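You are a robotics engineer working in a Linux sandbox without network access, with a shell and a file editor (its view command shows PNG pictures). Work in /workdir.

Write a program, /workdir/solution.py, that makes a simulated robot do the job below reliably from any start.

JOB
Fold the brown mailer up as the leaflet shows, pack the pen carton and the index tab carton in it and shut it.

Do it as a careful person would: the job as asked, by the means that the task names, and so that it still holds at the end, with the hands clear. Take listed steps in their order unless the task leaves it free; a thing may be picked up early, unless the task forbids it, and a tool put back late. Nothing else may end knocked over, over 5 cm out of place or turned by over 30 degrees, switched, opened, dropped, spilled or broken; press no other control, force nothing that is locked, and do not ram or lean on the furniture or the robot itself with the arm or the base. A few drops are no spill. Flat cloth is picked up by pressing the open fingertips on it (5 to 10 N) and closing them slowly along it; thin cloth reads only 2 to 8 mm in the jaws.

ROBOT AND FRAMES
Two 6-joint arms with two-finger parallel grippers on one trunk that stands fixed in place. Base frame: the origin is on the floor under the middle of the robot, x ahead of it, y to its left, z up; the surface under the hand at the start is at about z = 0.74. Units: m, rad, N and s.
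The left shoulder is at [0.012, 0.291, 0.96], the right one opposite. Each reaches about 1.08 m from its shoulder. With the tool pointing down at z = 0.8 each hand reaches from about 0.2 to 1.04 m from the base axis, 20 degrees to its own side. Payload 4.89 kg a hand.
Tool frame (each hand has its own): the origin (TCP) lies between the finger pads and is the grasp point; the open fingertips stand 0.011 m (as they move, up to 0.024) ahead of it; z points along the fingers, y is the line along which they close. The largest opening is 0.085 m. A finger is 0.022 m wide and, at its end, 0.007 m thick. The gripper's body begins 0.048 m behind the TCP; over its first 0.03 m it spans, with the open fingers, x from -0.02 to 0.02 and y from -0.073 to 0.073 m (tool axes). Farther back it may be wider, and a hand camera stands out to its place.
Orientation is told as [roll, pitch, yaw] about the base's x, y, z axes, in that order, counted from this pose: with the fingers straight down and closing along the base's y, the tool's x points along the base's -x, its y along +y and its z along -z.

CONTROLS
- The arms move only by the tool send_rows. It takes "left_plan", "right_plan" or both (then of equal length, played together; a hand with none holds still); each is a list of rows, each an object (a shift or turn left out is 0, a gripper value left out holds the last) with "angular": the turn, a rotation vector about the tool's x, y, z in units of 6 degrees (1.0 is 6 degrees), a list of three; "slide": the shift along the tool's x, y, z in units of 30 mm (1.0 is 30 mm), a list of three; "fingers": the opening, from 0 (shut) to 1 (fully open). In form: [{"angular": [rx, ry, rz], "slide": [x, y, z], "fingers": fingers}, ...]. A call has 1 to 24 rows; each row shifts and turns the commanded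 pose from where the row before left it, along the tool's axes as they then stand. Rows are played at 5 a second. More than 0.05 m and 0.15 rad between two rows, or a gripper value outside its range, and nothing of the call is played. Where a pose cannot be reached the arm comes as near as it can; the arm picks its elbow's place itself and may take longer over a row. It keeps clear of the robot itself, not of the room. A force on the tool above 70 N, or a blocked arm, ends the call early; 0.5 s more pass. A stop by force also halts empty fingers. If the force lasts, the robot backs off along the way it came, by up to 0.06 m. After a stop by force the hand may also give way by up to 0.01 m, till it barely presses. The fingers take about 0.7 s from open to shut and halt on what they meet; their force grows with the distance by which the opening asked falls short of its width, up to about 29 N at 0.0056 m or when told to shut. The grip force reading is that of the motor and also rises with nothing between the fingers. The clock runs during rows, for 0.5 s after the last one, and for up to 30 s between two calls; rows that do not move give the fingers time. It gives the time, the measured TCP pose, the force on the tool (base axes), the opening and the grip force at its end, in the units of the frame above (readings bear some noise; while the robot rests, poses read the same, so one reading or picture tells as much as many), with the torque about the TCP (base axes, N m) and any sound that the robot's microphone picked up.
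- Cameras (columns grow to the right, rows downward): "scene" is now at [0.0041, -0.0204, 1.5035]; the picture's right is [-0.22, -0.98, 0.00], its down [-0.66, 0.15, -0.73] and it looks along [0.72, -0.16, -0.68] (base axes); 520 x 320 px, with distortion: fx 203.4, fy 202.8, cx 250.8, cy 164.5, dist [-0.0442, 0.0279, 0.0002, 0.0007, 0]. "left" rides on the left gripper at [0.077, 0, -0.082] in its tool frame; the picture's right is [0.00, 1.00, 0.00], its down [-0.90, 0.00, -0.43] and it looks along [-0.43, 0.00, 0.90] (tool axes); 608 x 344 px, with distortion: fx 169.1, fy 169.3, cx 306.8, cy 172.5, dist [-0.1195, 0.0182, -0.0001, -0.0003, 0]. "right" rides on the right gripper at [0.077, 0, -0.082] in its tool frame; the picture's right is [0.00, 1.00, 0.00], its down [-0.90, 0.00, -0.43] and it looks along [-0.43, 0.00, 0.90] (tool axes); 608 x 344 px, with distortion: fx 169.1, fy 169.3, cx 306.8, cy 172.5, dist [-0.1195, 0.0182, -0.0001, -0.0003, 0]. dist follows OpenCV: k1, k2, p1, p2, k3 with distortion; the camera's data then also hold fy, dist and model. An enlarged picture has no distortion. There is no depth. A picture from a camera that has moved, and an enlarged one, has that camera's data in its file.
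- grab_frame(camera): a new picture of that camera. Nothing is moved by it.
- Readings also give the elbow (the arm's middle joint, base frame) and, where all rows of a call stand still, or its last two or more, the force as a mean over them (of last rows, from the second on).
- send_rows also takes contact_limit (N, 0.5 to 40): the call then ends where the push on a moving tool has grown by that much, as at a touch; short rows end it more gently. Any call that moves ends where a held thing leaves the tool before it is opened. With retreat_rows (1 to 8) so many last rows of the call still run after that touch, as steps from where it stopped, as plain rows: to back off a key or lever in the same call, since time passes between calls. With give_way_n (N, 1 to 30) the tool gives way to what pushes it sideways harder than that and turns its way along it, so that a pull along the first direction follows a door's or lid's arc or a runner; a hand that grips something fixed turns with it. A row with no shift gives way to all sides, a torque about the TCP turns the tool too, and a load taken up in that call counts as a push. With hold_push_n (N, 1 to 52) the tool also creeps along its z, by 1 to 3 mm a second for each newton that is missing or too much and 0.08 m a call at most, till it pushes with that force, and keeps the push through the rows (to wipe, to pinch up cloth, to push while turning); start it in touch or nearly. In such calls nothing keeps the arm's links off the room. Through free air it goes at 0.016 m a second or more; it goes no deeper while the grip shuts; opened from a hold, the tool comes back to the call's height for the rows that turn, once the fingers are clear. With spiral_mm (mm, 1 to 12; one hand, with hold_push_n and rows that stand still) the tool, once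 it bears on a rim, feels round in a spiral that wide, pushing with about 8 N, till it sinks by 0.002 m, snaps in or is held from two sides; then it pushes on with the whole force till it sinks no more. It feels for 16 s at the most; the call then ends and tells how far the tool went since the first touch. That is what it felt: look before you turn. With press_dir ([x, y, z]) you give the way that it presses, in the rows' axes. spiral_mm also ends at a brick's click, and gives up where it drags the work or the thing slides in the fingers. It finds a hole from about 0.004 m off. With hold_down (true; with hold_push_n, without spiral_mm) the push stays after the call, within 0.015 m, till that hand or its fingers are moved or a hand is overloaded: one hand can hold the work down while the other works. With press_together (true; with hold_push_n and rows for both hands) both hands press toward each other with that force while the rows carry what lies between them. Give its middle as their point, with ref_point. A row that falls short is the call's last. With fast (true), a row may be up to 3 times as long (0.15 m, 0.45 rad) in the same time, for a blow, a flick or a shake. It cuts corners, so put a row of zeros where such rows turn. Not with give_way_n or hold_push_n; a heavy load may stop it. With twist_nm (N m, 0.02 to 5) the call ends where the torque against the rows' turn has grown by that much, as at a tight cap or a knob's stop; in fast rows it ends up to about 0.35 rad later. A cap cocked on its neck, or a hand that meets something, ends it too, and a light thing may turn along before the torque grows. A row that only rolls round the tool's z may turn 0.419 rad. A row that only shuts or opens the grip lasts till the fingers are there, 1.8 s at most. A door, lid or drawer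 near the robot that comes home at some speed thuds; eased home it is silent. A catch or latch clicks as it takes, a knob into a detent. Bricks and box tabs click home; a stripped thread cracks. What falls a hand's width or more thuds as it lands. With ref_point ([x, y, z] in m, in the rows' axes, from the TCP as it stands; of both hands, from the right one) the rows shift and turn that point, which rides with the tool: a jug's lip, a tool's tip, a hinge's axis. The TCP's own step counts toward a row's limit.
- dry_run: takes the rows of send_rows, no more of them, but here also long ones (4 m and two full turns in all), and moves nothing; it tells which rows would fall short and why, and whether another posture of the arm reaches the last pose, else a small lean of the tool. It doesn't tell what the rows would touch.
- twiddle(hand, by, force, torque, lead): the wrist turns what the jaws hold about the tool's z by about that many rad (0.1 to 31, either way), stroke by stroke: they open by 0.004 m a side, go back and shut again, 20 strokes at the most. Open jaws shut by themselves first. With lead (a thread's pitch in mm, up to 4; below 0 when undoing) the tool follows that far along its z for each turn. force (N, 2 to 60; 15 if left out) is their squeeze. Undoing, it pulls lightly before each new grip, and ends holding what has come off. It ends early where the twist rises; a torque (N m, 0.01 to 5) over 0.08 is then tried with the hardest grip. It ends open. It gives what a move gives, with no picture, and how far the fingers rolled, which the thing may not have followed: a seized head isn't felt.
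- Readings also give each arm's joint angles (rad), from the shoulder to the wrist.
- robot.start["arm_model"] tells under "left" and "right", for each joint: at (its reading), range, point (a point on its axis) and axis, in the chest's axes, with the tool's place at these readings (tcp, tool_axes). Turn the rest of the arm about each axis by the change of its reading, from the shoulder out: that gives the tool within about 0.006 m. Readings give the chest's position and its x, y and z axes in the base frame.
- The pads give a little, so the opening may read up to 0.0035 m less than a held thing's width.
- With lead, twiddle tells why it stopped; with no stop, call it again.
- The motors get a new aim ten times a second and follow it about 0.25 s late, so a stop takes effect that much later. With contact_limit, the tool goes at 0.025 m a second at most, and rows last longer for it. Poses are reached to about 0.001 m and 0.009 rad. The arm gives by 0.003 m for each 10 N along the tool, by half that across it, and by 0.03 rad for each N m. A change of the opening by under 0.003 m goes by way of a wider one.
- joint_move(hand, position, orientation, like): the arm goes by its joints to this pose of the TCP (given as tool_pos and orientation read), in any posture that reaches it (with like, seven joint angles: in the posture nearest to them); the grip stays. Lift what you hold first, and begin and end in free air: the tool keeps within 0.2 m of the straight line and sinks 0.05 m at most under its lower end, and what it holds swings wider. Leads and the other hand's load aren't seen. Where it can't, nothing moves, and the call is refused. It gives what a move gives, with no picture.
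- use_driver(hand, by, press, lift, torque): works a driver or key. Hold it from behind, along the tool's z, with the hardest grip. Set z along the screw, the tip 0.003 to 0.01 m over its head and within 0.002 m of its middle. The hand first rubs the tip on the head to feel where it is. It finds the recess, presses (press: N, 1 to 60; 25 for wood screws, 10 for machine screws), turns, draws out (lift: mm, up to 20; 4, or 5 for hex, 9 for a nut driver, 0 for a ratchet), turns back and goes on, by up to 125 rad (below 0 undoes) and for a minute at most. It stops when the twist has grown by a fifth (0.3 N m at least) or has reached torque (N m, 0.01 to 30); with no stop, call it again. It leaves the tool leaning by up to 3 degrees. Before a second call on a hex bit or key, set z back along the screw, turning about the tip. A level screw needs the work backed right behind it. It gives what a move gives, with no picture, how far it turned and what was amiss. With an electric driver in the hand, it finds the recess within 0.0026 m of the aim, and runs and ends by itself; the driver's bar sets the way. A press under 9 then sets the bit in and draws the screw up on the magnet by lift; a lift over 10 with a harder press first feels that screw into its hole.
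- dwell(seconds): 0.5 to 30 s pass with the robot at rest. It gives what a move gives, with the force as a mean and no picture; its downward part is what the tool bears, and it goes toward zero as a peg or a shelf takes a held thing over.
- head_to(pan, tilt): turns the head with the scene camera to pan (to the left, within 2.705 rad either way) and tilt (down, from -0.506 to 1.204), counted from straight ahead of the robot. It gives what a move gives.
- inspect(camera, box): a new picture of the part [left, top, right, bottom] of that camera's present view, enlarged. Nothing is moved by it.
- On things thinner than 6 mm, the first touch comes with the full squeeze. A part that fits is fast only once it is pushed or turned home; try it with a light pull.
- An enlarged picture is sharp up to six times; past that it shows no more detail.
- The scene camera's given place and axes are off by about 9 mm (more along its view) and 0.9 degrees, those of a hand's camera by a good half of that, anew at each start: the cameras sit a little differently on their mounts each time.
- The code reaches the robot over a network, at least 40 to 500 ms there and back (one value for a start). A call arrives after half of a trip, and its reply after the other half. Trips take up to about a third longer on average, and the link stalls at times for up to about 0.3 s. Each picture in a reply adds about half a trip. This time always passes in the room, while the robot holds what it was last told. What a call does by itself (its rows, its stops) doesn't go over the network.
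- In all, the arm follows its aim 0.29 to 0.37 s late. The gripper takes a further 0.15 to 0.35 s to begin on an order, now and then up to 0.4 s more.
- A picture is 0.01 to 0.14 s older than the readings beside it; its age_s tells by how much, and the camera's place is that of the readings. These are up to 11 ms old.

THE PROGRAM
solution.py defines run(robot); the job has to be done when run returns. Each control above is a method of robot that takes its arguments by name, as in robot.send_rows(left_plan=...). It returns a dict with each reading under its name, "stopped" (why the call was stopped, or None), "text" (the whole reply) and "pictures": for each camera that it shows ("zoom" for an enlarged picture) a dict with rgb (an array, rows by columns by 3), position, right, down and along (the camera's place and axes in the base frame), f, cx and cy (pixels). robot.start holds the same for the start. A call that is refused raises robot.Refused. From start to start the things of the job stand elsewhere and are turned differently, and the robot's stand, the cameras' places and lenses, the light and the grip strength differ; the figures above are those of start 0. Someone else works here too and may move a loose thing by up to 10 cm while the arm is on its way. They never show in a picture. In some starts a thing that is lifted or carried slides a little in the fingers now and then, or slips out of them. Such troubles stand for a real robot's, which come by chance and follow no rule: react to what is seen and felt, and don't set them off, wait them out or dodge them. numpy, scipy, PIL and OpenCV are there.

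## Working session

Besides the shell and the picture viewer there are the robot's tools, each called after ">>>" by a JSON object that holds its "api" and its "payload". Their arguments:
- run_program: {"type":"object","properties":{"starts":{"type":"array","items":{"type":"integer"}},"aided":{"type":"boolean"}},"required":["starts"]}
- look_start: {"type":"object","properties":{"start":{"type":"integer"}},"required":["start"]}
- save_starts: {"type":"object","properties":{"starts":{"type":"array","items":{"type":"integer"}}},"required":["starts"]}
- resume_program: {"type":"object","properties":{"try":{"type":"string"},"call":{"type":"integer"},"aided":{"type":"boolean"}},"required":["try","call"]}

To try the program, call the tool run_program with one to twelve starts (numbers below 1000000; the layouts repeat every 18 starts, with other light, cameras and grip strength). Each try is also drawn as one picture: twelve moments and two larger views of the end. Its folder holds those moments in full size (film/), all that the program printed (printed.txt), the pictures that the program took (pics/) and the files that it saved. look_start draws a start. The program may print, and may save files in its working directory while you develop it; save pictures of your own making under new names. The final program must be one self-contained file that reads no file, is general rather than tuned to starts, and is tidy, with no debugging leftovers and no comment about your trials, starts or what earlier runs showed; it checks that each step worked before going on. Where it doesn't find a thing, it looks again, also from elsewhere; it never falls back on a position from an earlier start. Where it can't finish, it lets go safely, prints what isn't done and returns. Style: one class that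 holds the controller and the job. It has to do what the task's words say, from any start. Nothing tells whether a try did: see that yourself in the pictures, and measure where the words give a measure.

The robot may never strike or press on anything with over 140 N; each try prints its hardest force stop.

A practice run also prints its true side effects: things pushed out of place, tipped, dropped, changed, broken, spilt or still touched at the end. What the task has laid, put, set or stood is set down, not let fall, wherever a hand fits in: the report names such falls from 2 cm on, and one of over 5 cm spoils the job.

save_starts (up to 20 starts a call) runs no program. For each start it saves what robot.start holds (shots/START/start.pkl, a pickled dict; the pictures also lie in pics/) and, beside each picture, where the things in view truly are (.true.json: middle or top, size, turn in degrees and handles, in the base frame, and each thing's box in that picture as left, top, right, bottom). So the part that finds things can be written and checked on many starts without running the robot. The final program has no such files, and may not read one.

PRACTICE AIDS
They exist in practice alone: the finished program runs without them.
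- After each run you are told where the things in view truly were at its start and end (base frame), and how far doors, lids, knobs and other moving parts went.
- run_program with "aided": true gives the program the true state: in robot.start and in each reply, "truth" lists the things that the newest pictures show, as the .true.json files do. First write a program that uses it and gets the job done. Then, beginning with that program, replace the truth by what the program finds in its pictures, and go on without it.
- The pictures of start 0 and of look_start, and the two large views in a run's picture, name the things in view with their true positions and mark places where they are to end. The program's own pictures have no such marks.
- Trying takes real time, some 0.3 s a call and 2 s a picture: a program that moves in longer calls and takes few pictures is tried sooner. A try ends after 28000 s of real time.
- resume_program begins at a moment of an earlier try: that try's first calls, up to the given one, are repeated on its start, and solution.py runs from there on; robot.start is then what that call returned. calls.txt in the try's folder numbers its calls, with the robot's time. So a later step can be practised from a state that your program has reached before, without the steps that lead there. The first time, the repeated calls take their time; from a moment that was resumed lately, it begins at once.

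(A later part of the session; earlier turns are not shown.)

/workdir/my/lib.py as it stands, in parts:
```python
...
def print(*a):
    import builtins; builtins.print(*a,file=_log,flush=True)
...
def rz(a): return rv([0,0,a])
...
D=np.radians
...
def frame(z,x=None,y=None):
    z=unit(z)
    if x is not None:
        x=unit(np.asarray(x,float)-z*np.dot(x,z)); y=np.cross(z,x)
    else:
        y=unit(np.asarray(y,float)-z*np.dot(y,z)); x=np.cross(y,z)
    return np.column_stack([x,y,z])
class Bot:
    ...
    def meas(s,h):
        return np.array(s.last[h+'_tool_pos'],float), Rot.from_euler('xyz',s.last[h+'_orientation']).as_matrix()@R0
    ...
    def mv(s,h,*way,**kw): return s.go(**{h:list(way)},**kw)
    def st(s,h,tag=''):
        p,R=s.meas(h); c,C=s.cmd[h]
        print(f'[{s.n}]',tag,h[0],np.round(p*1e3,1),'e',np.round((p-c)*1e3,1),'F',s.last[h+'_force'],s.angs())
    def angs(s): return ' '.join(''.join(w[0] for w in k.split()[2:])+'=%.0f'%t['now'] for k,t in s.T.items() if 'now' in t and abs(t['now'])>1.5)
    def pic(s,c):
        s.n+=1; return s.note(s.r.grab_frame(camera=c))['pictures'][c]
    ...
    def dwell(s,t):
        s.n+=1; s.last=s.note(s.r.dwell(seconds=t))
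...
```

>>> {"api": "run_program", "payload": {"starts": [17], "aided": true}}

```text
start 17: the program ran to its end; ended at 149 s after 55 calls; force stops 0; side effects: order box is still touched; picture: runs/006_start17/film.png
truly, at the start (base frame, m): brown mailer middle [0.716, -0.26, 0.741], turned -92.0 degrees; pen carton middle [0.834, 0.023, 0.749], turned -108.0 degrees; brown mailer inside top [0.72, -0.26, 0.743], turned -92.0 degrees; index tab carton middle [0.974, 0.016, 0.749], turned -161.0 degrees; figure six block middle [0.73, 0.182, 0.765], turned -93.0 degrees; figure two block middle [0.72, 0.272, 0.765], turned -84.0 degrees; brown mailer right front ear middle [0.63, -0.371, 0.741], turned to -0.0 degrees (shut 90.0, open 0.0); word block middle [0.72, 0.382, 0.765], turned -92.0 degrees; brown mailer front wall middle [0.632, -0.257, 0.741], turned to -0.0 degrees (shut 90.0, open 0.0); figure three block middle [0.84, 0.157, 0.765], turned -85.0 degrees; brown mailer left inner wall middle [0.721, -0.069, 0.741], turned to 0.0 degrees (shut 90.0, open 0.0); brown mailer right outer wall middle [0.713, -0.384, 0.741], turned to -0.0 degrees (shut 90.0, open 0.0); brown mailer right wall top middle [0.712, -0.417, 0.741], turned to 0.0 degrees (shut 90.0, open 0.0); brown mailer right inner wall middle [0.711, -0.451, 0.741], turned to 0.0 degrees (shut 90.0, open 0.0); brown mailer left front ear middle [0.636, -0.144, 0.741], turned to -0.0 degrees (shut 90.0, open 0.0); brown mailer left wall top middle [0.72, -0.102, 0.741], turned to 0.0 degrees (shut 90.0, open 0.0)
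truly, at the end (base frame, m): brown mailer middle [0.718, -0.26, 0.741], turned -91.0 degrees; pen carton middle [0.834, 0.023, 0.749], turned -108.0 degrees; brown mailer inside top [0.722, -0.26, 0.743], turned -91.0 degrees; index tab carton middle [0.974, 0.016, 0.749], turned -161.0 degrees; brown mailer left outer wall middle [0.719, -0.136, 0.742], turned to 0.1 degrees (shut 90.0, open 0.0); brown mailer left back ear middle [0.802, -0.147, 0.742], turned to 0.0 degrees (shut 90.0, open 0.0); brown mailer right inner wall middle [0.716, -0.451, 0.742], turned to -0.3 degrees (shut 90.0, open 0.0); brown mailer left wall top middle [0.719, -0.102, 0.742], turned to -0.0 degrees (shut 90.0, open 0.0); brown mailer back wall middle [0.803, -0.261, 0.741], turned to 0.0 degrees (shut 90.0, open 0.0); brown mailer right wall top middle [0.717, -0.418, 0.742], turned to -0.3 degrees (shut 90.0, open 0.0); brown mailer left front ear middle [0.636, -0.145, 0.742], turned to -0.0 degrees (shut 90.0, open 0.0); brown mailer right outer wall middle [0.717, -0.384, 0.742], turned to 0.5 degrees (shut 90.0, open 0.0); brown mailer left inner wall middle [0.72, -0.069, 0.742], turned to -0.0 degrees (shut 90.0, open 0.0); brown mailer front wall middle [0.634, -0.259, 0.742], turned to 0.7 degrees (shut 90.0, open 0.0); brown mailer left lid wing middle [0.887, -0.157, 0.742], turned to 0.0 degrees (shut 90.0, open 0.0); brown mailer right front ear middle [0.634, -0.373, 0.742], turned to -0.0 degrees (shut 90.0, open 0.0)
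truly, parts that move: brown mailer right front ear turns from 90 (shut) to 0 (open) degrees: -0 at the start, -0 to -0 on the way, -0 at the end; brown mailer front wall turns from 90 (shut) to 0 (open) degrees: -0 at the start, -0 to 4.4 on the way, 0.7 at the end; brown mailer left inner wall turns from 90 (shut) to 0 (open) degrees: 0 at the start, 0 to 0 on the way, -0 at the end; brown mailer right outer wall turns from 90 (shut) to 0 (open) degrees: -0 at the start, -0 to 11.5 on the way, 0.5 at the end; brown mailer right wall top turns from 90 (shut) to 0 (open) degrees: 0 at the start, -0.3 to 8.5 on the way, -0.3 at the end; brown mailer right inner wall turns from 90 (shut) to 0 (open) degrees: 0 at the start, -0.3 to 7.7 on the way, -0.3 at the end; brown mailer left front ear turns from 90 (shut) to 0 (open) degrees: -0 at the start, -0 to -0 on the way, -0 at the end; brown mailer left wall top turns from 90 (shut) to 0 (open) degrees: 0 at the start, 0 to 0 on the way, -0 at the end
```

```bash
cd /workdir; cat $(ls -d runs/*|tail -1)/log.txt
```

```text
[6]  l [ 743.2 -186.8  768. ] e [0.  0.1 7.6] F [-0.9, 0.5, 12.1] 
[9] -116 r [ 588.6 -296.6  758.4] e [ 0.6 -0.  -0.4] F [0.4, -0.2, -1.1] 
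[10] -115 r [ 589.1 -296.9  758.6] e [ 0.1 -0.3 -0.2] F [-0.6, -0.3, -0.4] 
[11] -114 r [ 589.5 -297.1  758.7] e [-0.5 -0.5 -0.1] F [-1.9, -1.3, 0.2] 
[12] -113 r [ 590.6 -296.9  758.7] e [-0.4 -0.3 -0.1] F [-3.7, -1.9, 0.3] 
[13] 3 r [ 590.7 -296.7  761.5] e [-0.3 -0.1 -0.4] F [-1.9, 0.1, -1.1] fw=2
[14] 6 r [ 591.4 -297.   764.5] e [ 0.1 -0.4 -0.5] F [-2.9, -0.9, -1.4] fw=4
[15] 10 r [ 592.  -296.2  768.7] e [ 0.1  0.5 -0.3] F [-1.4, -0.1, -0.2] fw=4
[16] 15 r [ 593.8 -296.4  773.9] e [ 0.8  0.3 -0.2] F [0.2, 0.0, 0.3] 
[17] 20 r [ 595.3 -296.7  778.6] e [ 0.8  0.  -0.4] F [0.1, -0.6, -0.4] 
[18] 30 r [ 599.  -296.4  788.3] e [0.1 0.4 0. ] F [0.8, -0.1, 0.4] 
[19] 40 r [ 605.4 -296.8  795.9] e [ 0.6  0.2 -0.8] F [0.8, -0.2, 0.1] 
[20] 50 r [ 612.2 -297.4  803.3] e [ 0.2 -0.2 -0.7] F [-0.1, -0.3, 0.9] 
[21] 60 r [ 620.5 -297.9  809. ] e [ 0.  -0.5 -0.9] F [0.1, -0.1, 0.9] 
[22] -70 r [ 633.9 -297.9  793.2] e [-0.  -0.1 -0.6] F [0.7, 0.8, 0.2] 
[23] -56 r [ 648.4 -298.7  793.9] e [ 0.5 -0.5  0.1] F [-0.5, -0.9, 0.1] 
[24] -60 r [ 644.7 -297.8  793.9] e [0.8 0.3 0.1] F [0.1, -0.6, 1.0] 
[25] -65 r [ 639.9 -297.9  794.2] e [1.  0.  0.4] F [0.4, -0.4, 0.3] 
[26] -70 r [ 634.4 -298.   794. ] e [ 0.5 -0.2  0.2] F [1.0, -0.1, 0.0] 
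[27] -80 r [ 624.  -297.8  794.3] e [ 0.  -0.3  0.5] F [-0.1, 0.5, 0.1] 
[28] -90 r [ 615.  -297.   793.5] e [ 1.   0.3 -0.3] F [-0.4, 0.1, -0.3] 
[29] -56 r [ 648.7 -298.3  794.2] e [ 0.8 -0.1  0.4] F [-0.3, 0.0, 0.1] 
[30] -40 r [ 664.8 -298.   794. ] e [0.9 0.6 0.2] F [0.1, -0.6, 0.5] 
[31] -56 r [ 648.7 -297.5  793.7] e [ 0.8  0.7 -0.1] F [0.3, 0.1, 0.4] 
[32] -70 r [ 635.2 -297.2  793.7] e [ 1.3  0.6 -0.1] F [-0.4, -0.5, -0.5] 
[33] -90 r [ 614.6 -296.9  793.9] e [0.6 0.4 0.1] F [0.2, 0.5, -0.7] 
[34]  r [ 614.6 -296.9  793.9] e [0.6 0.4 0.1] F [0.5, 0.4, 0.4] 
[35] -56 r [ 648.6 -298.5  793.6] e [ 0.7 -0.3 -0.2] F [0.1, 0.1, 1.2] 
[36] -20 r [ 685.1 -298.6  788.9] e [1.2 0.5 0.1] F [0.1, 0.9, -0.1] 
[37] -90 r [ 615.2 -297.   793.5] e [ 1.2  0.3 -0.3] F [1.1, -0.2, 0.2] 
[38]  r [ 615.2 -297.   793.5] e [ 1.2  0.3 -0.3] F [0.8, 0.6, 0.3] 
[41] 222 r [ 709.3 -493.1  763.9] e [-0.4 -0.2  0.1] F [-0.1, 0.2, -0.6] 
[42] 221 r [ 709.3 -493.2  763.9] e [-0.4 -1.3  0.1] F [0.1, 0.6, 0.2] 
[43] 220 r [ 709.3 -491.3  764.5] e [-0.5 -0.4  0.7] F [0.7, -1.2, -0.1] 
[44] 219 r [ 709.4 -491.2  764.4] e [-0.4 -1.3  0.6] F [0.1, -2.7, 0.6] 
[45] 218 r [ 709.4 -491.1  764.4] e [-0.4 -2.2  0.6] F [-1.3, -5.5, 2.0] 
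[46] 1 r [ 709.3 -491.   765.9] e [-0.5 -2.1 -0.1] F [-1.1, -5.9, 0.3] 
[47] 2 r [ 709.5 -490.8  768.6] e [-0.3 -2.   0.4] F [0.1, -2.1, 0.1] row=2
[48] 3 r [ 709.5 -490.8  771.3] e [-0.3 -2.1  1. ] F [-0.7, -4.5, 0.6] row=2
[49] 6 r [ 709.3 -490.2  777.1] e [-0.5 -2.   0.2] F [0.1, -2.7, -0.5] row=4 rwt=2 riw=2
[50] 10 r [ 709.3 -488.9  786. ] e [-0.6 -1.9  0.5] F [-1.2, -3.2, -0.3] row=6 rwt=5 riw=4
[51] 15 r [ 709.3 -486.   796.2] e [-0.6 -1.3  0. ] F [0.0, -4.1, 0.4] row=8 rwt=7 riw=7
[52] 20 r [ 709.4 -482.6  806.8] e [-0.6 -1.2  0.2] F [-0.2, -2.7, 0.9] row=12 rwt=8 riw=8
[53] 30 r [ 710.2 -472.6  826.8] e [-0.1 -0.4  0.5] F [-0.8, -0.7, -0.8] 
181.53793001174927
```

```bash
cd /workdir; cat > my/e3.py <<'E'
def run(robot):
    b=Bot(robot); t0=time.time()
    RM=rz(D(-91.55)); O=np.array([0.716,-0.26,0.74])
    M=lambda x,y,z:O+RM@np.array([x,y,z])/1e3
    V=lambda x,y,z:RM@np.array([x,y,z],float)
    def at(P,R,off=(0,0,23.8)): return (P-R@np.array(off)/1e3,R,0)
    Rr=frame([0,0,-1],x=V(0,-1,0))
    off=(-11,0,23.8)
    K=dict(sync=False,wait=0,step=0.01)
    b.mv('right',at(M(0,-117,-8),Rr,off),step=0.02)
    b.mv('right',at(M(-10,-117,-8),Rr,off),at(M(-10,-112.5,-8),Rr,off),**K); b.st('right')
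    r=58.5;b.mv('right',*[at(M(-10,-54-r*np.cos(D(a)),-8+r*np.sin(D(a))),Rr,off) for a in (5,12,20,30,40)],**K);b.st('right',40)
    def S(y,z,t=0):
        b.mv('right',at(M(-10,y,z),Rr,off),**K)
        if t: b.dwell(t)
        b.st('right',y)
    S(-95,30,3);S(-80,30,3);S(-70,30,3);S(-56,30,3);S(-60,30,3);S(-65,30,3);S(-70,30,3);S(-80,30);S(-90,30,3)
    S(-56,30,3);S(-45,30,3);S(-90,30,1);S(-35,30,3);S(-90,30,1);S(-90,30,8)
    b.pic('left');b.pic('right'); print(time.time()-t0)
E
cat my/lib.py my/e3.py > solution.py
```

```text
(no output)
```

>>> {"api": "resume_program", "payload": {"try": "006_start17", "call": 9, "aided": true}}

```text
start 17: the program ran to its end; ended at 96 s after 34 calls; force stops 0; side effects: order box is still touched; picture: runs/007_start17/film.png
truly, at the start (base frame, m): brown mailer middle [0.716, -0.26, 0.741], turned -92.0 degrees; pen carton middle [0.834, 0.023, 0.749], turned -108.0 degrees; brown mailer inside top [0.72, -0.26, 0.743], turned -92.0 degrees; index tab carton middle [0.974, 0.016, 0.749], turned -161.0 degrees; figure six block middle [0.73, 0.182, 0.765], turned -93.0 degrees; figure two block middle [0.72, 0.272, 0.765], turned -84.0 degrees; brown mailer right front ear middle [0.63, -0.371, 0.741], turned to -0.0 degrees (shut 90.0, open 0.0); word block middle [0.72, 0.382, 0.765], turned -92.0 degrees; brown mailer front wall middle [0.632, -0.257, 0.741], turned to -0.0 degrees (shut 90.0, open 0.0); figure three block middle [0.84, 0.157, 0.765], turned -85.0 degrees; brown mailer left inner wall middle [0.721, -0.069, 0.741], turned to 0.0 degrees (shut 90.0, open 0.0); brown mailer right outer wall middle [0.713, -0.384, 0.741], turned to -0.0 degrees (shut 90.0, open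 0.0); brown mailer right wall top middle [0.712, -0.417, 0.741], turned to 0.0 degrees (shut 90.0, open 0.0); brown mailer right inner wall middle [0.711, -0.451, 0.741], turned to 0.0 degrees (shut 90.0, open 0.0); brown mailer left front ear middle [0.636, -0.144, 0.741], turned to -0.0 degrees (shut 90.0, open 0.0); brown mailer left wall top middle [0.72, -0.102, 0.741], turned to 0.0 degrees (shut 90.0, open 0.0)
truly, at the end (base frame, m): brown mailer middle [0.761, -0.254, 0.741], turned -79.0 degrees; pen carton middle [0.834, 0.023, 0.749], turned -108.0 degrees; brown mailer inside top [0.765, -0.253, 0.743], turned -79.0 degrees; index tab carton middle [0.974, 0.016, 0.749], turned -161.0 degrees; brown mailer left outer wall middle [0.737, -0.132, 0.742], turned to 0.1 degrees (shut 90.0, open 0.0); brown mailer front wall middle [0.68, -0.27, 0.752], turned to 20.2 degrees (shut 90.0, open 0.0); brown mailer left front ear middle [0.66, -0.158, 0.752], turned to 0.0 degrees (shut 90.0, open 0.0); brown mailer left wall top middle [0.731, -0.099, 0.742], turned to -0.0 degrees (shut 90.0, open 0.0); brown mailer left back ear middle [0.821, -0.127, 0.742], turned to 0.1 degrees (shut 90.0, open 0.0); brown mailer back wall middle [0.844, -0.238, 0.741], turned to 0.0 degrees (shut 90.0, open 0.0); brown mailer left inner wall middle [0.725, -0.066, 0.742], turned to -0.0 degrees (shut 90.0, open 0.0); brown mailer right front ear middle [0.703, -0.381, 0.752], turned to 0.0 degrees (shut 90.0, open 0.0); brown mailer left lid wing middle [0.906, -0.12, 0.742], turned to 0.0 degrees (shut 90.0, open 0.0); brown mailer lid middle [0.925, -0.222, 0.742], turned to -0.0 degrees (shut 90.0, open 0.0); brown mailer right outer wall middle [0.785, -0.376,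 0.742], turned to 0.0 degrees (shut 90.0, open 0.0); brown mailer right back ear middle [0.864, -0.35, 0.742], turned to 0.2 degrees (shut 90.0, open 0.0)
truly, parts that move: brown mailer right front ear turns from 90 (shut) to 0 (open) degrees: -0 at the start, -0 to -0 on the way, 0 at the end; brown mailer front wall turns from 90 (shut) to 0 (open) degrees: -0 at the start, -0 to 41.1 on the way, 20.2 at the end; brown mailer left inner wall turns from 90 (shut) to 0 (open) degrees: 0 at the start, 0 to 0 on the way, -0 at the end; brown mailer right outer wall turns from 90 (shut) to 0 (open) degrees: -0 at the start, -0 to 0.1 on the way, 0 at the end; brown mailer right wall top turns from 90 (shut) to 0 (open) degrees: 0 at the start, 0 to 0 on the way, -0 at the end; brown mailer right inner wall turns from 90 (shut) to 0 (open) degrees: 0 at the start, 0 to 0 on the way, 0 at the end; brown mailer left front ear turns from 90 (shut) to 0 (open) degrees: -0 at the start, -0 to 0.1 on the way, 0 at the end; brown mailer left wall top turns from 90 (shut) to 0 (open) degrees: 0 at the start, 0 to 0 on the way, -0 at the end
```

```bash
cd /workdir; cat $(ls -d runs/*|tail -1)/log.txt
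```

```text
[2]  r [ 591.5 -247.2  755.7] e [-1.3 -0.5 -0.1] F [-6.1, -2.2, 1.7] 
[3] 40 r [ 603.8 -248.1  792.4] e [-2.7 -1.1 -1. ] F [-8.2, -3.1, -0.3] fw=29
[5] -95 r [ 607.9 -248.1  793.8] e [-2.4 -1.  -0. ] F [-9.1, -3.1, 1.1] fw=30
[7] -80 r [ 622.5 -248.5  794.5] e [-2.8 -1.   0.7] F [-10.1, -4.1, 2.4] fw=32
[9] -70 r [ 632.5 -248.3  794.7] e [-2.8 -0.5  0.9] F [-10.4, -4.6, 2.8] fw=35
[11] -56 r [ 647.4 -248.9  794.4] e [-1.9 -0.7  0.6] F [-8.9, -3.3, 3.2] fw=41
[13] -60 r [ 645.3 -248.9  792.6] e [ 0.  -0.8 -1.2] F [-2.4, -1.5, -1.1] fw=39
[15] -65 r [ 640.9 -248.1  793.4] e [ 0.6 -0.2 -0.4] F [-1.4, -0.7, -1.8] fw=32
[17] -70 r [ 636.2 -247.8  794. ] e [0.9 0.  0.2] F [-0.2, 0.4, 0.3] fw=20
[18] -80 r [ 626.2 -247.9  794.2] e [ 0.9 -0.4  0.4] F [-0.1, 0.9, -0.1] fw=20
[20] -90 r [ 615.5 -247.8  793.8] e [ 0.2 -0.5 -0. ] F [-1.3, -0.5, 0.2] fw=20
[22] -56 r [ 649.8 -248.4  794.5] e [ 0.5 -0.2  0.7] F [-0.5, 0.4, -0.6] fw=20
[24] -45 r [ 661.  -248.5  794.5] e [ 0.7 -0.   0.7] F [-0.4, 0.2, -0.3] fw=20
[26] -90 r [ 615.7 -247.8  794.3] e [ 0.4 -0.5  0.5] F [0.4, -0.4, 0.3] fw=20
[28] -35 r [ 671.  -249.2  794.4] e [ 0.7 -0.4  0.6] F [-0.5, -0.1, 0.0] fw=20
[30] -90 r [ 616.  -247.   793.7] e [ 0.7  0.3 -0.1] F [-0.1, -0.2, -0.7] fw=20
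[32] -90 r [ 616.  -247.   793.7] e [ 0.7  0.3 -0.1] F [0.5, 0.1, -0.6] fw=20
102.12106490135193
```

```bash
cd /workdir; cat > my/e3.py <<'E'
def run(robot):
    b=Bot(robot); t0=time.time()
    RM=rz(D(-91.55)); O=np.array([0.716,-0.26,0.74])
    M=lambda x,y,z:O+RM@np.array([x,y,z])/1e3
    V=lambda x,y,z:RM@np.array([x,y,z],float)
    def at(P,R,off=(0,0,23.8)): return (P-R@np.array(off)/1e3,R,0)
    Rr=frame(V(0,0.8,-0.6),x=V(0,0,1)) ; Rr=frame(V(0,0.75,-0.66),x=V(0,-1,0))
    off=(-11,0,23.8)
    K=dict(sync=False,wait=0,step=0.012)
    b.mv('right',at(M(40,-130,-8),Rr,off))
    b.mv('right',at(M(40,-105,-3),Rr,off),at(M(40,-100,10),Rr,off),at(M(40,-95,25),Rr,off),**K)
    def S(a,t=0,r=47):
        b.mv('right',*[at(M(40,-54-r*np.cos(D(x)),1.5+r*np.sin(D(x))),Rr,off) for x in np.linspace(S.a,a,1+max(1,int(abs(a-S.a)/15)))[1:]],**K); S.a=a
        if t: b.dwell(t)
        b.st('right',a)
    S.a=30
    S(60,3);S(30);S(90,3);S(80,2);S(50,3);S(120,3);S(60);S(145,3);S(60);S(60,8)
    b.pic('left');b.pic('right'); print(time.time()-t0)
E
cat my/lib.py my/e3.py > solution.py
```

```text
(no output)
```

>>> {"api": "resume_program", "payload": {"try": "006_start17", "call": 9, "aided": true}}

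```text
start 17: the program ran to its end; ended at 73 s after 21 calls; force stops 0; side effects: order box is still touched; picture: runs/008_start17/film.png
truly, at the start (base frame, m): brown mailer middle [0.716, -0.26, 0.741], turned -92.0 degrees; pen carton middle [0.834, 0.023, 0.749], turned -108.0 degrees; brown mailer inside top [0.72, -0.26, 0.743], turned -92.0 degrees; index tab carton middle [0.974, 0.016, 0.749], turned -161.0 degrees; figure six block middle [0.73, 0.182, 0.765], turned -93.0 degrees; figure two block middle [0.72, 0.272, 0.765], turned -84.0 degrees; brown mailer right front ear middle [0.63, -0.371, 0.741], turned to -0.0 degrees (shut 90.0, open 0.0); word block middle [0.72, 0.382, 0.765], turned -92.0 degrees; brown mailer front wall middle [0.632, -0.257, 0.741], turned to -0.0 degrees (shut 90.0, open 0.0); figure three block middle [0.84, 0.157, 0.765], turned -85.0 degrees; brown mailer left inner wall middle [0.721, -0.069, 0.741], turned to 0.0 degrees (shut 90.0, open 0.0); brown mailer right outer wall middle [0.713, -0.384, 0.741], turned to -0.0 degrees (shut 90.0, open 0.0); brown mailer right wall top middle [0.712, -0.417, 0.741], turned to 0.0 degrees (shut 90.0, open 0.0); brown mailer right inner wall middle [0.711, -0.451, 0.741], turned to 0.0 degrees (shut 90.0, open 0.0); brown mailer left front ear middle [0.636, -0.144, 0.741], turned to -0.0 degrees (shut 90.0, open 0.0); brown mailer left wall top middle [0.72, -0.102, 0.741], turned to 0.0 degrees (shut 90.0, open 0.0)
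truly, at the end (base frame, m): brown mailer middle [0.734, -0.264, 0.741], turned -79.0 degrees; pen carton middle [0.834, 0.023, 0.749], turned -108.0 degrees; brown mailer inside top [0.738, -0.263, 0.743], turned -79.0 degrees; index tab carton middle [0.974, 0.016, 0.749], turned -161.0 degrees; brown mailer left outer wall middle [0.711, -0.142, 0.742], turned to 0.5 degrees (shut 90.0, open 0.0); brown mailer front wall middle [0.669, -0.277, 0.769], turned to 65.3 degrees (shut 90.0, open 0.0); brown mailer left back ear middle [0.794, -0.136, 0.742], turned to 0.2 degrees (shut 90.0, open 0.0); brown mailer left wall top middle [0.704, -0.109, 0.742], turned to -0.0 degrees (shut 90.0, open 0.0); brown mailer back wall middle [0.818, -0.248, 0.741], turned to 0.0 degrees (shut 90.0, open 0.0); brown mailer left front ear middle [0.648, -0.165, 0.768], turned to 0.0 degrees (shut 90.0, open 0.0); brown mailer left inner wall middle [0.698, -0.076, 0.742], turned to -0.0 degrees (shut 90.0, open 0.0); brown mailer right front ear middle [0.691, -0.388, 0.768], turned to -0.0 degrees (shut 90.0, open 0.0); brown mailer left lid wing middle [0.879, -0.129, 0.742], turned to 0.1 degrees (shut 90.0, open 0.0); brown mailer lid middle [0.899, -0.232, 0.742], turned to -0.0 degrees (shut 90.0, open 0.0); brown mailer right outer wall middle [0.758, -0.386, 0.742], turned to 0.0 degrees (shut 90.0, open 0.0); brown mailer right back ear middle [0.838, -0.36, 0.742], turned to 0.0 degrees (shut 90.0, open 0.0)
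truly, parts that move: brown mailer right front ear turns from 90 (shut) to 0 (open) degrees: -0 at the start, -0 to -0 on the way, -0 at the end; brown mailer front wall turns from 90 (shut) to 0 (open) degrees: -0 at the start, -0 to 116.2 on the way, 65.3 at the end; brown mailer left inner wall turns from 90 (shut) to 0 (open) degrees: 0 at the start, 0 to 0 on the way, -0 at the end; brown mailer right outer wall turns from 90 (shut) to 0 (open) degrees: -0 at the start, -0 to -0 on the way, 0 at the end; brown mailer right wall top turns from 90 (shut) to 0 (open) degrees: 0 at the start, 0 to 0 on the way, -0 at the end; brown mailer right inner wall turns from 90 (shut) to 0 (open) degrees: 0 at the start, 0 to 0 on the way, 0 at the end; brown mailer left front ear turns from 90 (shut) to 0 (open) degrees: -0 at the start, -0 to -0 on the way, 0 at the end; brown mailer left wall top turns from 90 (shut) to 0 (open) degrees: 0 at the start, 0 to 0 on the way, -0 at the end
```

```bash
cd /workdir; cat $(ls -d runs/*|tail -1)/log.txt
```

```text
[4] 60 r [ 612.  -296.8  788.2] e [-0.3  0.4 -1.5] F [-3.6, -2.4, -0.7] fw=42 bw=4
[5] 30 r [ 595.3 -295.8  771.9] e [ 0.2  0.9 -0.6] F [-0.3, -0.2, 0.2] fw=30
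[7] 90 r [ 635.9 -297.6  795.2] e [ 0.1  0.2 -0.8] F [-3.6, -2.0, -1.0] fw=73
[9] 80 r [ 627.9 -296.7  794. ] e [ 0.2  0.9 -1.3] F [-1.7, -0.3, -1.4] fw=64
[11] 50 r [ 605.9 -296.3  783.9] e [ 0.3  0.7 -1.1] F [0.1, -0.4, 0.1] fw=40
[13] 120 r [ 658.9 -298.5  790.9] e [-0.4 -0.   1.2] F [-2.8, -1.7, 0.9] fw=90
[14] 60 r [ 613.  -296.4  789.2] e [ 0.7  0.8 -0.5] F [0.2, 0.0, 0.3] fw=50
[16] 145 r [ 673.8 -297.8  777.5] e [-0.5  1.1  1.6] F [-2.8, -0.5, 4.0] fw=116
[17] 60 r [ 612.4 -296.2  789.7] e [0.1 1.  0. ] F [0.9, -0.2, -0.1] fw=65
[19] 60 r [ 612.4 -296.1  789.6] e [ 0.1  1.1 -0.1] F [0.4, -0.4, 1.2] fw=65
71.37141346931458
```

```bash
cd /workdir; cat > my/e3.py <<'E'
def run(robot):
    b=Bot(robot); t0=time.time()
    RM=rz(D(-91.55)); O=np.array([0.716,-0.26,0.74])
    M=lambda x,y,z:O+RM@np.array([x,y,z])/1e3
    V=lambda x,y,z:RM@np.array([x,y,z],float)
    def at(P,R,off=(0,0,23.8),g=0): return (P-R@np.array(off)/1e3,R,g)
    Rl=frame(V(0.5,0,-0.87),x=V(-1,0,0)); ol=(0,0,11)
    b.mv('left',at(M(-60,66,60),Rl,ol,0.085),at(M(-60,66,13),Rl,ol,0.085))
    b.mv('left',at(M(-60,66,-5),Rl,ol,0.085),step=0.003,contact_limit=3); b.st('left')
    b.mv('left',(b.cmd['left'][0]-[0,0,0.018],),sync=False,wait=2,step=0.006); b.st('left'); print(b.last['left_gripper_width'],b.last['left_wrist_torque'])
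    Rr=frame(V(0,0.75,-0.66),x=V(0,-1,0))
    off=(-11,0,23.8)
    K=dict(sync=False,wait=0,step=0.012)
    b.mv('right',at(M(25,-130,-8),Rr,off))
    b.mv('right',at(M(25,-105,-3),Rr,off),**K)
    def S(a,t=0,r=47):
        b.mv('right',*[at(M(25,-54-r*np.cos(D(x)),1.5+r*np.sin(D(x))),Rr,off if x<135 else (11,0,23.8)) for x in np.linspace(S.a,a,1+max(1,int(abs(a-S.a)/14)))[1:]],sync=False,wait=t,step=0.03); S.a=a
        b.st('right',a)
        if t:
            F=b.F('right'); p=b.meas('right')[0]
            print('      M',round((np.cross(p-M(0,-54,1.5),F)+b.last['right_wrist_torque'])@V(1,0,0),3),b.T['brown mailer']['centre'],b.T['brown mailer']['yaw'])
    S.a=0
    S(10,5);S(25,5);S(50,5);S(90,5);S(130,5);S(50);S(150,5);S(70);S(165,5);S(70);S(180,5);S(150,5);S(120,5);S(70);S(70,20)
    b.st('left')
    b.pic('left');b.pic('right'); print(time.time()-t0)
E
cat my/lib.py my/e3.py > solution.py
```

```text
(no output)
```

>>> {"api": "resume_program", "payload": {"try": "006_start17", "call": 3, "aided": true}}

```text
start 17: the program ran to its end; ended at 55 s after 22 calls; force stops 0; side effects: order box is still touched; order box back is still touched; order box front is still touched; picture: runs/009_start17/film.png
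truly, at the start (base frame, m): brown mailer middle [0.716, -0.26, 0.741], turned -92.0 degrees; pen carton middle [0.834, 0.023, 0.749], turned -108.0 degrees; brown mailer inside top [0.72, -0.26, 0.743], turned -92.0 degrees; index tab carton middle [0.974, 0.016, 0.749], turned -161.0 degrees; figure six block middle [0.73, 0.182, 0.765], turned -93.0 degrees; figure two block middle [0.72, 0.272, 0.765], turned -84.0 degrees; brown mailer right front ear middle [0.63, -0.371, 0.741], turned to -0.0 degrees (shut 90.0, open 0.0); word block middle [0.72, 0.382, 0.765], turned -92.0 degrees; brown mailer front wall middle [0.632, -0.257, 0.741], turned to -0.0 degrees (shut 90.0, open 0.0); figure three block middle [0.84, 0.157, 0.765], turned -85.0 degrees; brown mailer left inner wall middle [0.721, -0.069, 0.741], turned to 0.0 degrees (shut 90.0, open 0.0); brown mailer right outer wall middle [0.713, -0.384, 0.741], turned to -0.0 degrees (shut 90.0, open 0.0); brown mailer right wall top middle [0.712, -0.417, 0.741], turned to 0.0 degrees (shut 90.0, open 0.0); brown mailer right inner wall middle [0.711, -0.451, 0.741], turned to 0.0 degrees (shut 90.0, open 0.0); brown mailer left front ear middle [0.636, -0.144, 0.741], turned to -0.0 degrees (shut 90.0, open 0.0); brown mailer left wall top middle [0.72, -0.102, 0.741], turned to 0.0 degrees (shut 90.0, open 0.0)
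truly, at the end (base frame, m): brown mailer middle [0.727, -0.263, 0.742], turned -88.0 degrees; pen carton middle [0.834, 0.023, 0.749], turned -108.0 degrees; brown mailer inside top [0.731, -0.263, 0.743], turned -88.0 degrees; brown mailer left back ear middle [0.805, -0.147, 0.742], turned to 0.2 degrees (shut 90.0, open 0.0); brown mailer back wall middle [0.811, -0.26, 0.741], turned to -0.0 degrees (shut 90.0, open 0.0); brown mailer front wall middle [0.696, -0.265, 0.761], turned to 140.5 degrees (shut 90.0, open 0.0); brown mailer left outer wall middle [0.722, -0.14, 0.742], turned to 0.5 degrees (shut 90.0, open 0.0); brown mailer left front ear middle [0.683, -0.155, 0.77], turned to -31.7 degrees (shut 90.0, open 0.0); brown mailer left wall top middle [0.721, -0.106, 0.742], turned to 0.0 degrees (shut 90.0, open 0.0); brown mailer left lid wing middle [0.89, -0.153, 0.742], turned to 0.2 degrees (shut 90.0, open 0.0); brown mailer right front ear middle [0.691, -0.374, 0.771], turned to -35.3 degrees (shut 90.0, open 0.0); brown mailer lid middle [0.894, -0.257, 0.742], turned to 0.1 degrees (shut 90.0, open 0.0); brown mailer left inner wall middle [0.72, -0.072, 0.742], turned to 0.0 degrees (shut 90.0, open 0.0); brown mailer right outer wall middle [0.731, -0.387, 0.742], turned to 0.7 degrees (shut 90.0, open 0.0); brown mailer right back ear middle [0.814, -0.374, 0.742], turned to 0.5 degrees (shut 90.0, open 0.0); brown mailer right wall top middle [0.733, -0.421, 0.742], turned to -0.1 degrees (shut 90.0, open 0.0)
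truly, parts that move: brown mailer right front ear turns from 90 (shut) to 0 (open) degrees: -0 at the start, -71.5 to -0 on the way, -35.3 at the end; brown mailer front wall turns from 90 (shut) to 0 (open) degrees: -0 at the start, -0 to 159.2 on the way, 140.5 at the end; brown mailer left inner wall turns from 90 (shut) to 0 (open) degrees: 0 at the start, 0 to 0 on the way, 0 at the end; brown mailer right outer wall turns from 90 (shut) to 0 (open) degrees: -0 at the start, -0 to 0.8 on the way, 0.7 at the end; brown mailer right wall top turns from 90 (shut) to 0 (open) degrees: 0 at the start, -0.1 to 0 on the way, -0.1 at the end; brown mailer right inner wall turns from 90 (shut) to 0 (open) degrees: 0 at the start, 0 to 0 on the way, 0 at the end; brown mailer left front ear turns from 90 (shut) to 0 (open) degrees: -0 at the start, -64.7 to -0 on the way, -31.7 at the end; brown mailer left wall top turns from 90 (shut) to 0 (open) degrees: 0 at the start, 0 to 0 on the way, 0 at the end
```

```bash
cd /workdir; cat $(ls -d runs/*|tail -1)/log.txt
```

```text
[2]  l [ 783.6 -196.1  757.8] e [0. 0. 0.] F [0.5, -0.4, 0.1] 
[3]  l [ 784. -196.  757.] e [ 0.4  0.1 17.2] F [-6.9, 4.5, 29.1] 
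0.0857 [0.24, 0.36, -0.01]
[6] 10 r [ 588.9 -282.5  755.9] e [-1.  -0.9 -1.2] F [-4.3, -2.7, -3.0] fw=16
      M 0.279 [0.718, -0.261, 0.742] -91.0
[7] 25 r [ 593.  -282.1  767.9] e [-0.6 -0.4 -0.9] F [-1.2, -2.3, -3.8] fw=27
      M 0.269 [0.718, -0.261, 0.742] -91.0
[8] 50 r [ 605.2 -282.5  783.7] e [-0.8 -0.5 -1.3] F [-1.3, 0.2, -4.4] fw=47
      M 0.202 [0.718, -0.261, 0.742] -91.0
[9] 90 r [ 636.1 -283.   795.8] e [-0.1 -0.1 -0.2] F [-4.0, -1.1, -2.4] fw=88
      M 0.236 [0.718, -0.261, 0.742] -91.0
[10] 130 r [ 666.5 -283.6  786.5] e [0.1 0.1 1.5] F [-1.9, -0.9, 2.0] fw=128
      M 0.145 [0.718, -0.261, 0.741] -91.0
[11] 50 r [ 606.2 -281.9  785. ] e [0.2 0.1 0. ] F [0.5, 0.5, 0.0] fw=68
[12] 150 r [ 689.2 -284.4  791.7] e [-2.2 -0.1  2.7] F [-8.2, -1.2, 8.2] fw=144 rfe=-19 lfe=-19
      M 0.52 [0.72, -0.262, 0.741] -90.0
[13] 70 r [ 620.6 -283.3  792.9] e [ 0.5 -0.9 -0.2] F [0.2, -0.7, -0.3] fw=77 rfe=-5 lfe=-5
[14] 165 r [ 693.5 -284.4  784.2] e [-2.6  0.1  6.6] F [-10.0, 0.2, 15.5] fw=151 rfe=-41 lfe=-41
      M 0.796 [0.726, -0.263, 0.741] -88.0
[15] 70 r [ 620.5 -282.5  793.2] e [ 0.4 -0.1  0.1] F [0.6, -0.3, 0.0] fw=84 rfe=-21 lfe=-21
[16] 180 r [ 695.3 -284.3  778.3] e [-2.4  0.2 12.8] F [-13.9, -1.2, 30.2] fw=159 rfe=-72 lfe=-65
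      M 1.507 [0.727, -0.263, 0.741] -88.0
[17] 150 r [ 691.9 -284.4  788.8] e [ 0.5 -0.1 -0.2] F [-0.6, 1.8, 1.9] fw=143 rfe=-35 lfe=-32
      M 0.078 [0.727, -0.263, 0.741] -88.0
[18] 120 r [ 660.9 -284.8  789.5] e [ 1.2 -1.3 -0.2] F [0.3, 0.1, -0.7] fw=141 rfe=-35 lfe=-32
      M -0.023 [0.727, -0.263, 0.742] -88.0
[19] 70 r [ 621.1 -282.7  793.5] e [ 1.  -0.3  0.4] F [0.2, -0.4, -0.7] fw=141 rfe=-35 lfe=-32
[20] 70 r [ 620.8 -282.5  792.7] e [ 0.7 -0.1 -0.4] F [-0.2, 0.2, 0.0] fw=140 rfe=-35 lfe=-32
      M 0.011 [0.727, -0.263, 0.742] -88.0
[20]  l [ 786.8 -196.3  756.1] e [ 3.2 -0.2 16.3] F [2.2, 1.3, 25.2] fw=140 rfe=-35 lfe=-32
65.73238635063171
```

View /workdir/runs/009_start17/film.png

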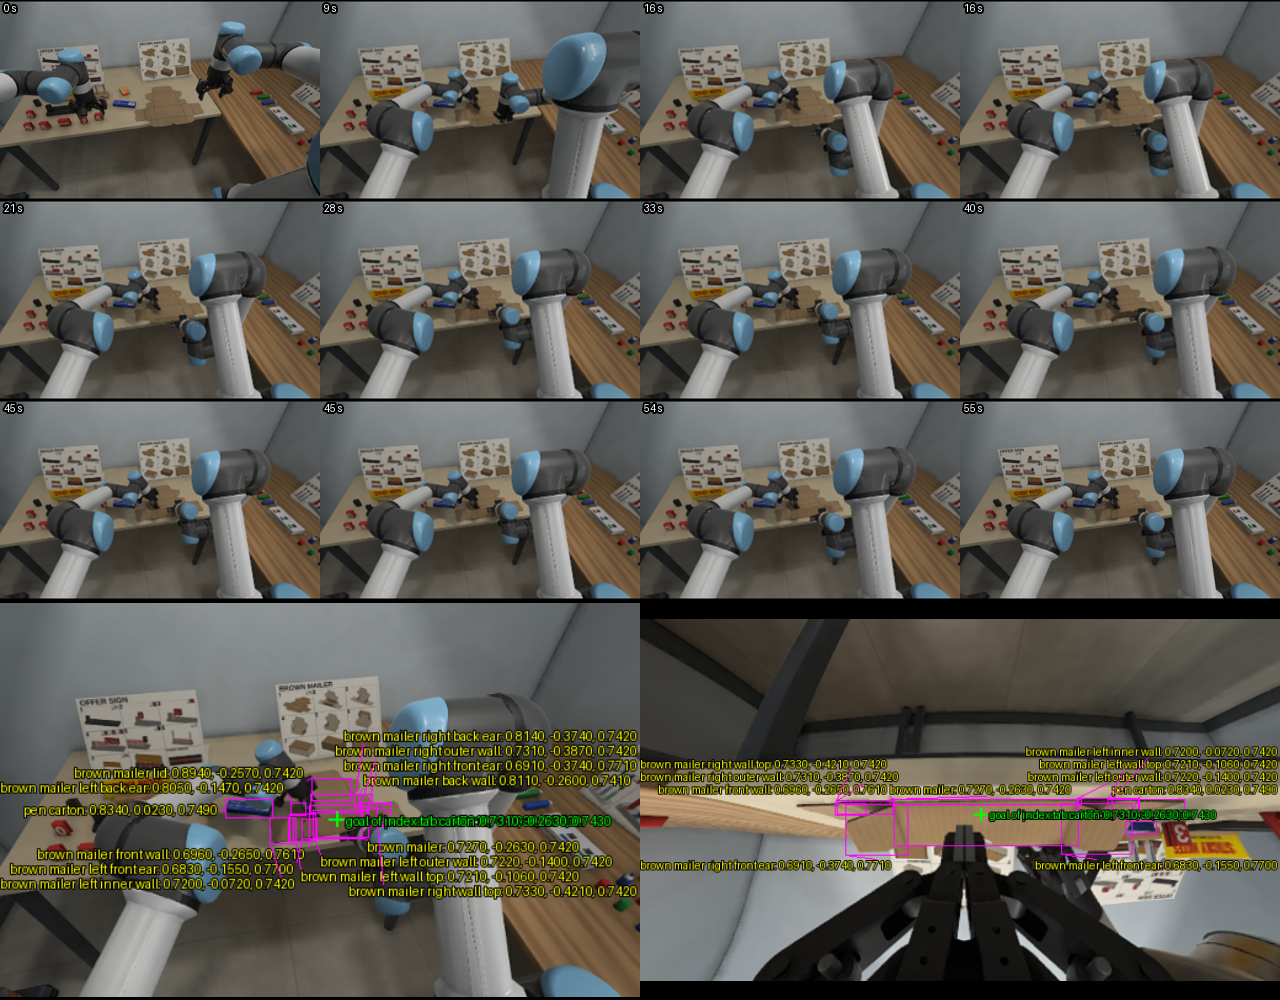

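```bash
cd /workdir; cat runs/009_start17/calls.txt | tr '\n' ';'
```

```text
1 2.5 s send_rows;2 2.8 s grab_frame;3 5.0 s send_rows;4 9.1 s send_rows;5 10.6 s send_rows;6 12.5 s send_rows;7 15.6 s send_rows;8 17.0 s send_rows;9 19.0 s send_rows;10 21.1 s send_rows;11 23.2 s send_rows;12 25.4 s send_rows;13 27.7 s send_rows;14 29.5 s send_rows;15 32.8 s send_rows;16 34.6 s send_rows;17 37.7 s send_rows;18 39.8 s send_rows;19 43.0 s send_rows;20 45.3 s send_rows;21 47.6 s send_rows;22 49.0 s send_rows;23 54.0 s send_rows;24 54.3 s grab_frame;25 54.6 s grab_frame;
```

```bash
cd /workdir; cat > my/e3.py <<'E'
def run(robot):
    b=Bot(robot); t0=time.time()
    RM=rz(D(-91.55)); O=np.array([0.717,-0.26,0.74])
    M=lambda x,y,z:O+RM@np.array([x,y,z])/1e3
    V=lambda x,y,z:RM@np.array([x,y,z],float)
    def at(P,R,off=(0,0,23.8),g=0): return (P-R@np.array(off)/1e3,R,g)
    Rr=frame(V(0,0.75,-0.66),x=V(0,-1,0))
    off=(-11,0,23.8)
    def S(a,t=0,r=47):
        b.mv('right',*[at(M(25,-54-r*np.cos(D(x)),1.5+r*np.sin(D(x))),Rr,off) for x in np.linspace(S.a,a,1+max(1,int(abs(a-S.a)/14)))[1:]],sync=False,wait=t,step=0.03); S.a=a
        b.st('right',a)
        if t: Mo()
    def Mo():
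        F=b.F('right'); p=b.meas('right')[0]
        print('      M',round((np.cross(p-M(0,-54,1.5),F)+b.last['right_wrist_torque'])@V(1,0,0),3),b.T['brown mailer']['centre'],b.T['brown mailer']['yaw'],b.angs())
    S.a=130
    b.dwell(4);Mo();b.dwell(12);Mo();S(55);S(130,5);S(55);S(130,5);S(115,10);S(100,10);S(85,10);S(55)
    S(150,5);S(60);S(160,5);S(60);S(170,5);S(60);S(180,5);S(60);S(190,5);S(60)
    Rv=frame(V(0,0,-1),x=V(0,-1,0))
    b.mv('right',at(M(60,-100,90),Rv),at(M(60,20,90),Rv),at(M(60,20,25),Rv))
    for y,z in((0,30),(-20,42),(-41,45),(-20,45),(0,45),(-41,45),(-65,45),(-20,45),(-80,35),(-20,45)):
        b.mv('right',at(M(60,y,z),Rv),step=0.015,wait=3,sync=False); b.st('right',y); Mo()
    print(time.time()-t0)
E
cat my/lib.py my/e3.py > solution.py
```

```text
(no output)
```

>>> {"api": "resume_program", "payload": {"try": "009_start17", "call": 13, "aided": true}}

```text
start 17: the program ran to its end; ended at 117 s after 31 calls; force stops 1, the hardest at 77 N; side effects: order box is still touched; picture: runs/010_start17/film.png
truly, at the start (base frame, m): brown mailer middle [0.716, -0.26, 0.741], turned -92.0 degrees; pen carton middle [0.834, 0.023, 0.749], turned -108.0 degrees; brown mailer inside top [0.72, -0.26, 0.743], turned -92.0 degrees; index tab carton middle [0.974, 0.016, 0.749], turned -161.0 degrees; figure six block middle [0.73, 0.182, 0.765], turned -93.0 degrees; figure two block middle [0.72, 0.272, 0.765], turned -84.0 degrees; brown mailer right front ear middle [0.63, -0.371, 0.741], turned to -0.0 degrees (shut 90.0, open 0.0); word block middle [0.72, 0.382, 0.765], turned -92.0 degrees; brown mailer front wall middle [0.632, -0.257, 0.741], turned to -0.0 degrees (shut 90.0, open 0.0); figure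 three block middle [0.84, 0.157, 0.765], turned -85.0 degrees; brown mailer left inner wall middle [0.721, -0.069, 0.741], turned to 0.0 degrees (shut 90.0, open 0.0); brown mailer right outer wall middle [0.713, -0.384, 0.741], turned to -0.0 degrees (shut 90.0, open 0.0); brown mailer right wall top middle [0.712, -0.417, 0.741], turned to 0.0 degrees (shut 90.0, open 0.0); brown mailer right inner wall middle [0.711, -0.451, 0.741], turned to 0.0 degrees (shut 90.0, open 0.0); brown mailer left front ear middle [0.636, -0.144, 0.741], turned to -0.0 degrees (shut 90.0, open 0.0); brown mailer left wall top middle [0.72, -0.102, 0.741], turned to 0.0 degrees (shut 90.0, open 0.0)
truly, at the end (base frame, m): brown mailer middle [0.71, -0.262, 0.741], turned -95.0 degrees; pen carton middle [0.834, 0.023, 0.749], turned -108.0 degrees; brown mailer inside top [0.714, -0.262, 0.743], turned -95.0 degrees; index tab carton middle [0.974, 0.016, 0.749], turned -161.0 degrees; brown mailer left back ear middle [0.802, -0.155, 0.742], turned to 0.2 degrees (shut 90.0, open 0.0); brown mailer back wall middle [0.794, -0.269, 0.741], turned to 0.0 degrees (shut 90.0, open 0.0); brown mailer front wall middle [0.648, -0.256, 0.771], turned to 75.2 degrees (shut 90.0, open 0.0); brown mailer left outer wall middle [0.72, -0.138, 0.742], turned to 0.3 degrees (shut 90.0, open 0.0); brown mailer right front ear middle [0.626, -0.364, 0.766], turned to -35.2 degrees (shut 90.0, open 0.0); brown mailer right outer wall middle [0.699, -0.385, 0.742], turned to 0.2 degrees (shut 90.0, open 0.0); brown mailer left lid wing middle [0.886, -0.172, 0.742], turned to 0.2 degrees (shut 90.0, open 0.0); brown mailer left wall top middle [0.723, -0.104, 0.742], turned to -0.1 degrees (shut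 90.0, open 0.0); brown mailer lid middle [0.876, -0.276, 0.742], turned to -0.0 degrees (shut 90.0, open 0.0); brown mailer right wall top middle [0.696, -0.419, 0.742], turned to -0.2 degrees (shut 90.0, open 0.0); brown mailer right back ear middle [0.783, -0.382, 0.742], turned to 0.5 degrees (shut 90.0, open 0.0); brown mailer left inner wall middle [0.726, -0.071, 0.742], turned to -0.1 degrees (shut 90.0, open 0.0)
truly, parts that move: brown mailer right front ear turns from 90 (shut) to 0 (open) degrees: -0 at the start, -74.8 to -0 on the way, -35.2 at the end; brown mailer front wall turns from 90 (shut) to 0 (open) degrees: -0 at the start, -0 to 160.1 on the way, 75.2 at the end; brown mailer left inner wall turns from 90 (shut) to 0 (open) degrees: 0 at the start, -0.1 to 0 on the way, -0.1 at the end; brown mailer right outer wall turns from 90 (shut) to 0 (open) degrees: -0 at the start, -0 to 0.9 on the way, 0.2 at the end; brown mailer right wall top turns from 90 (shut) to 0 (open) degrees: 0 at the start, -0.2 to 0 on the way, -0.2 at the end; brown mailer right inner wall turns from 90 (shut) to 0 (open) degrees: 0 at the start, 0 to 0 on the way, 0 at the end; brown mailer left front ear turns from 90 (shut) to 0 (open) degrees: -0 at the start, -70.1 to -0 on the way, -6.8 at the end; brown mailer left wall top turns from 90 (shut) to 0 (open) degrees: 0 at the start, -0.1 to 0 on the way, -0.1 at the end
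```

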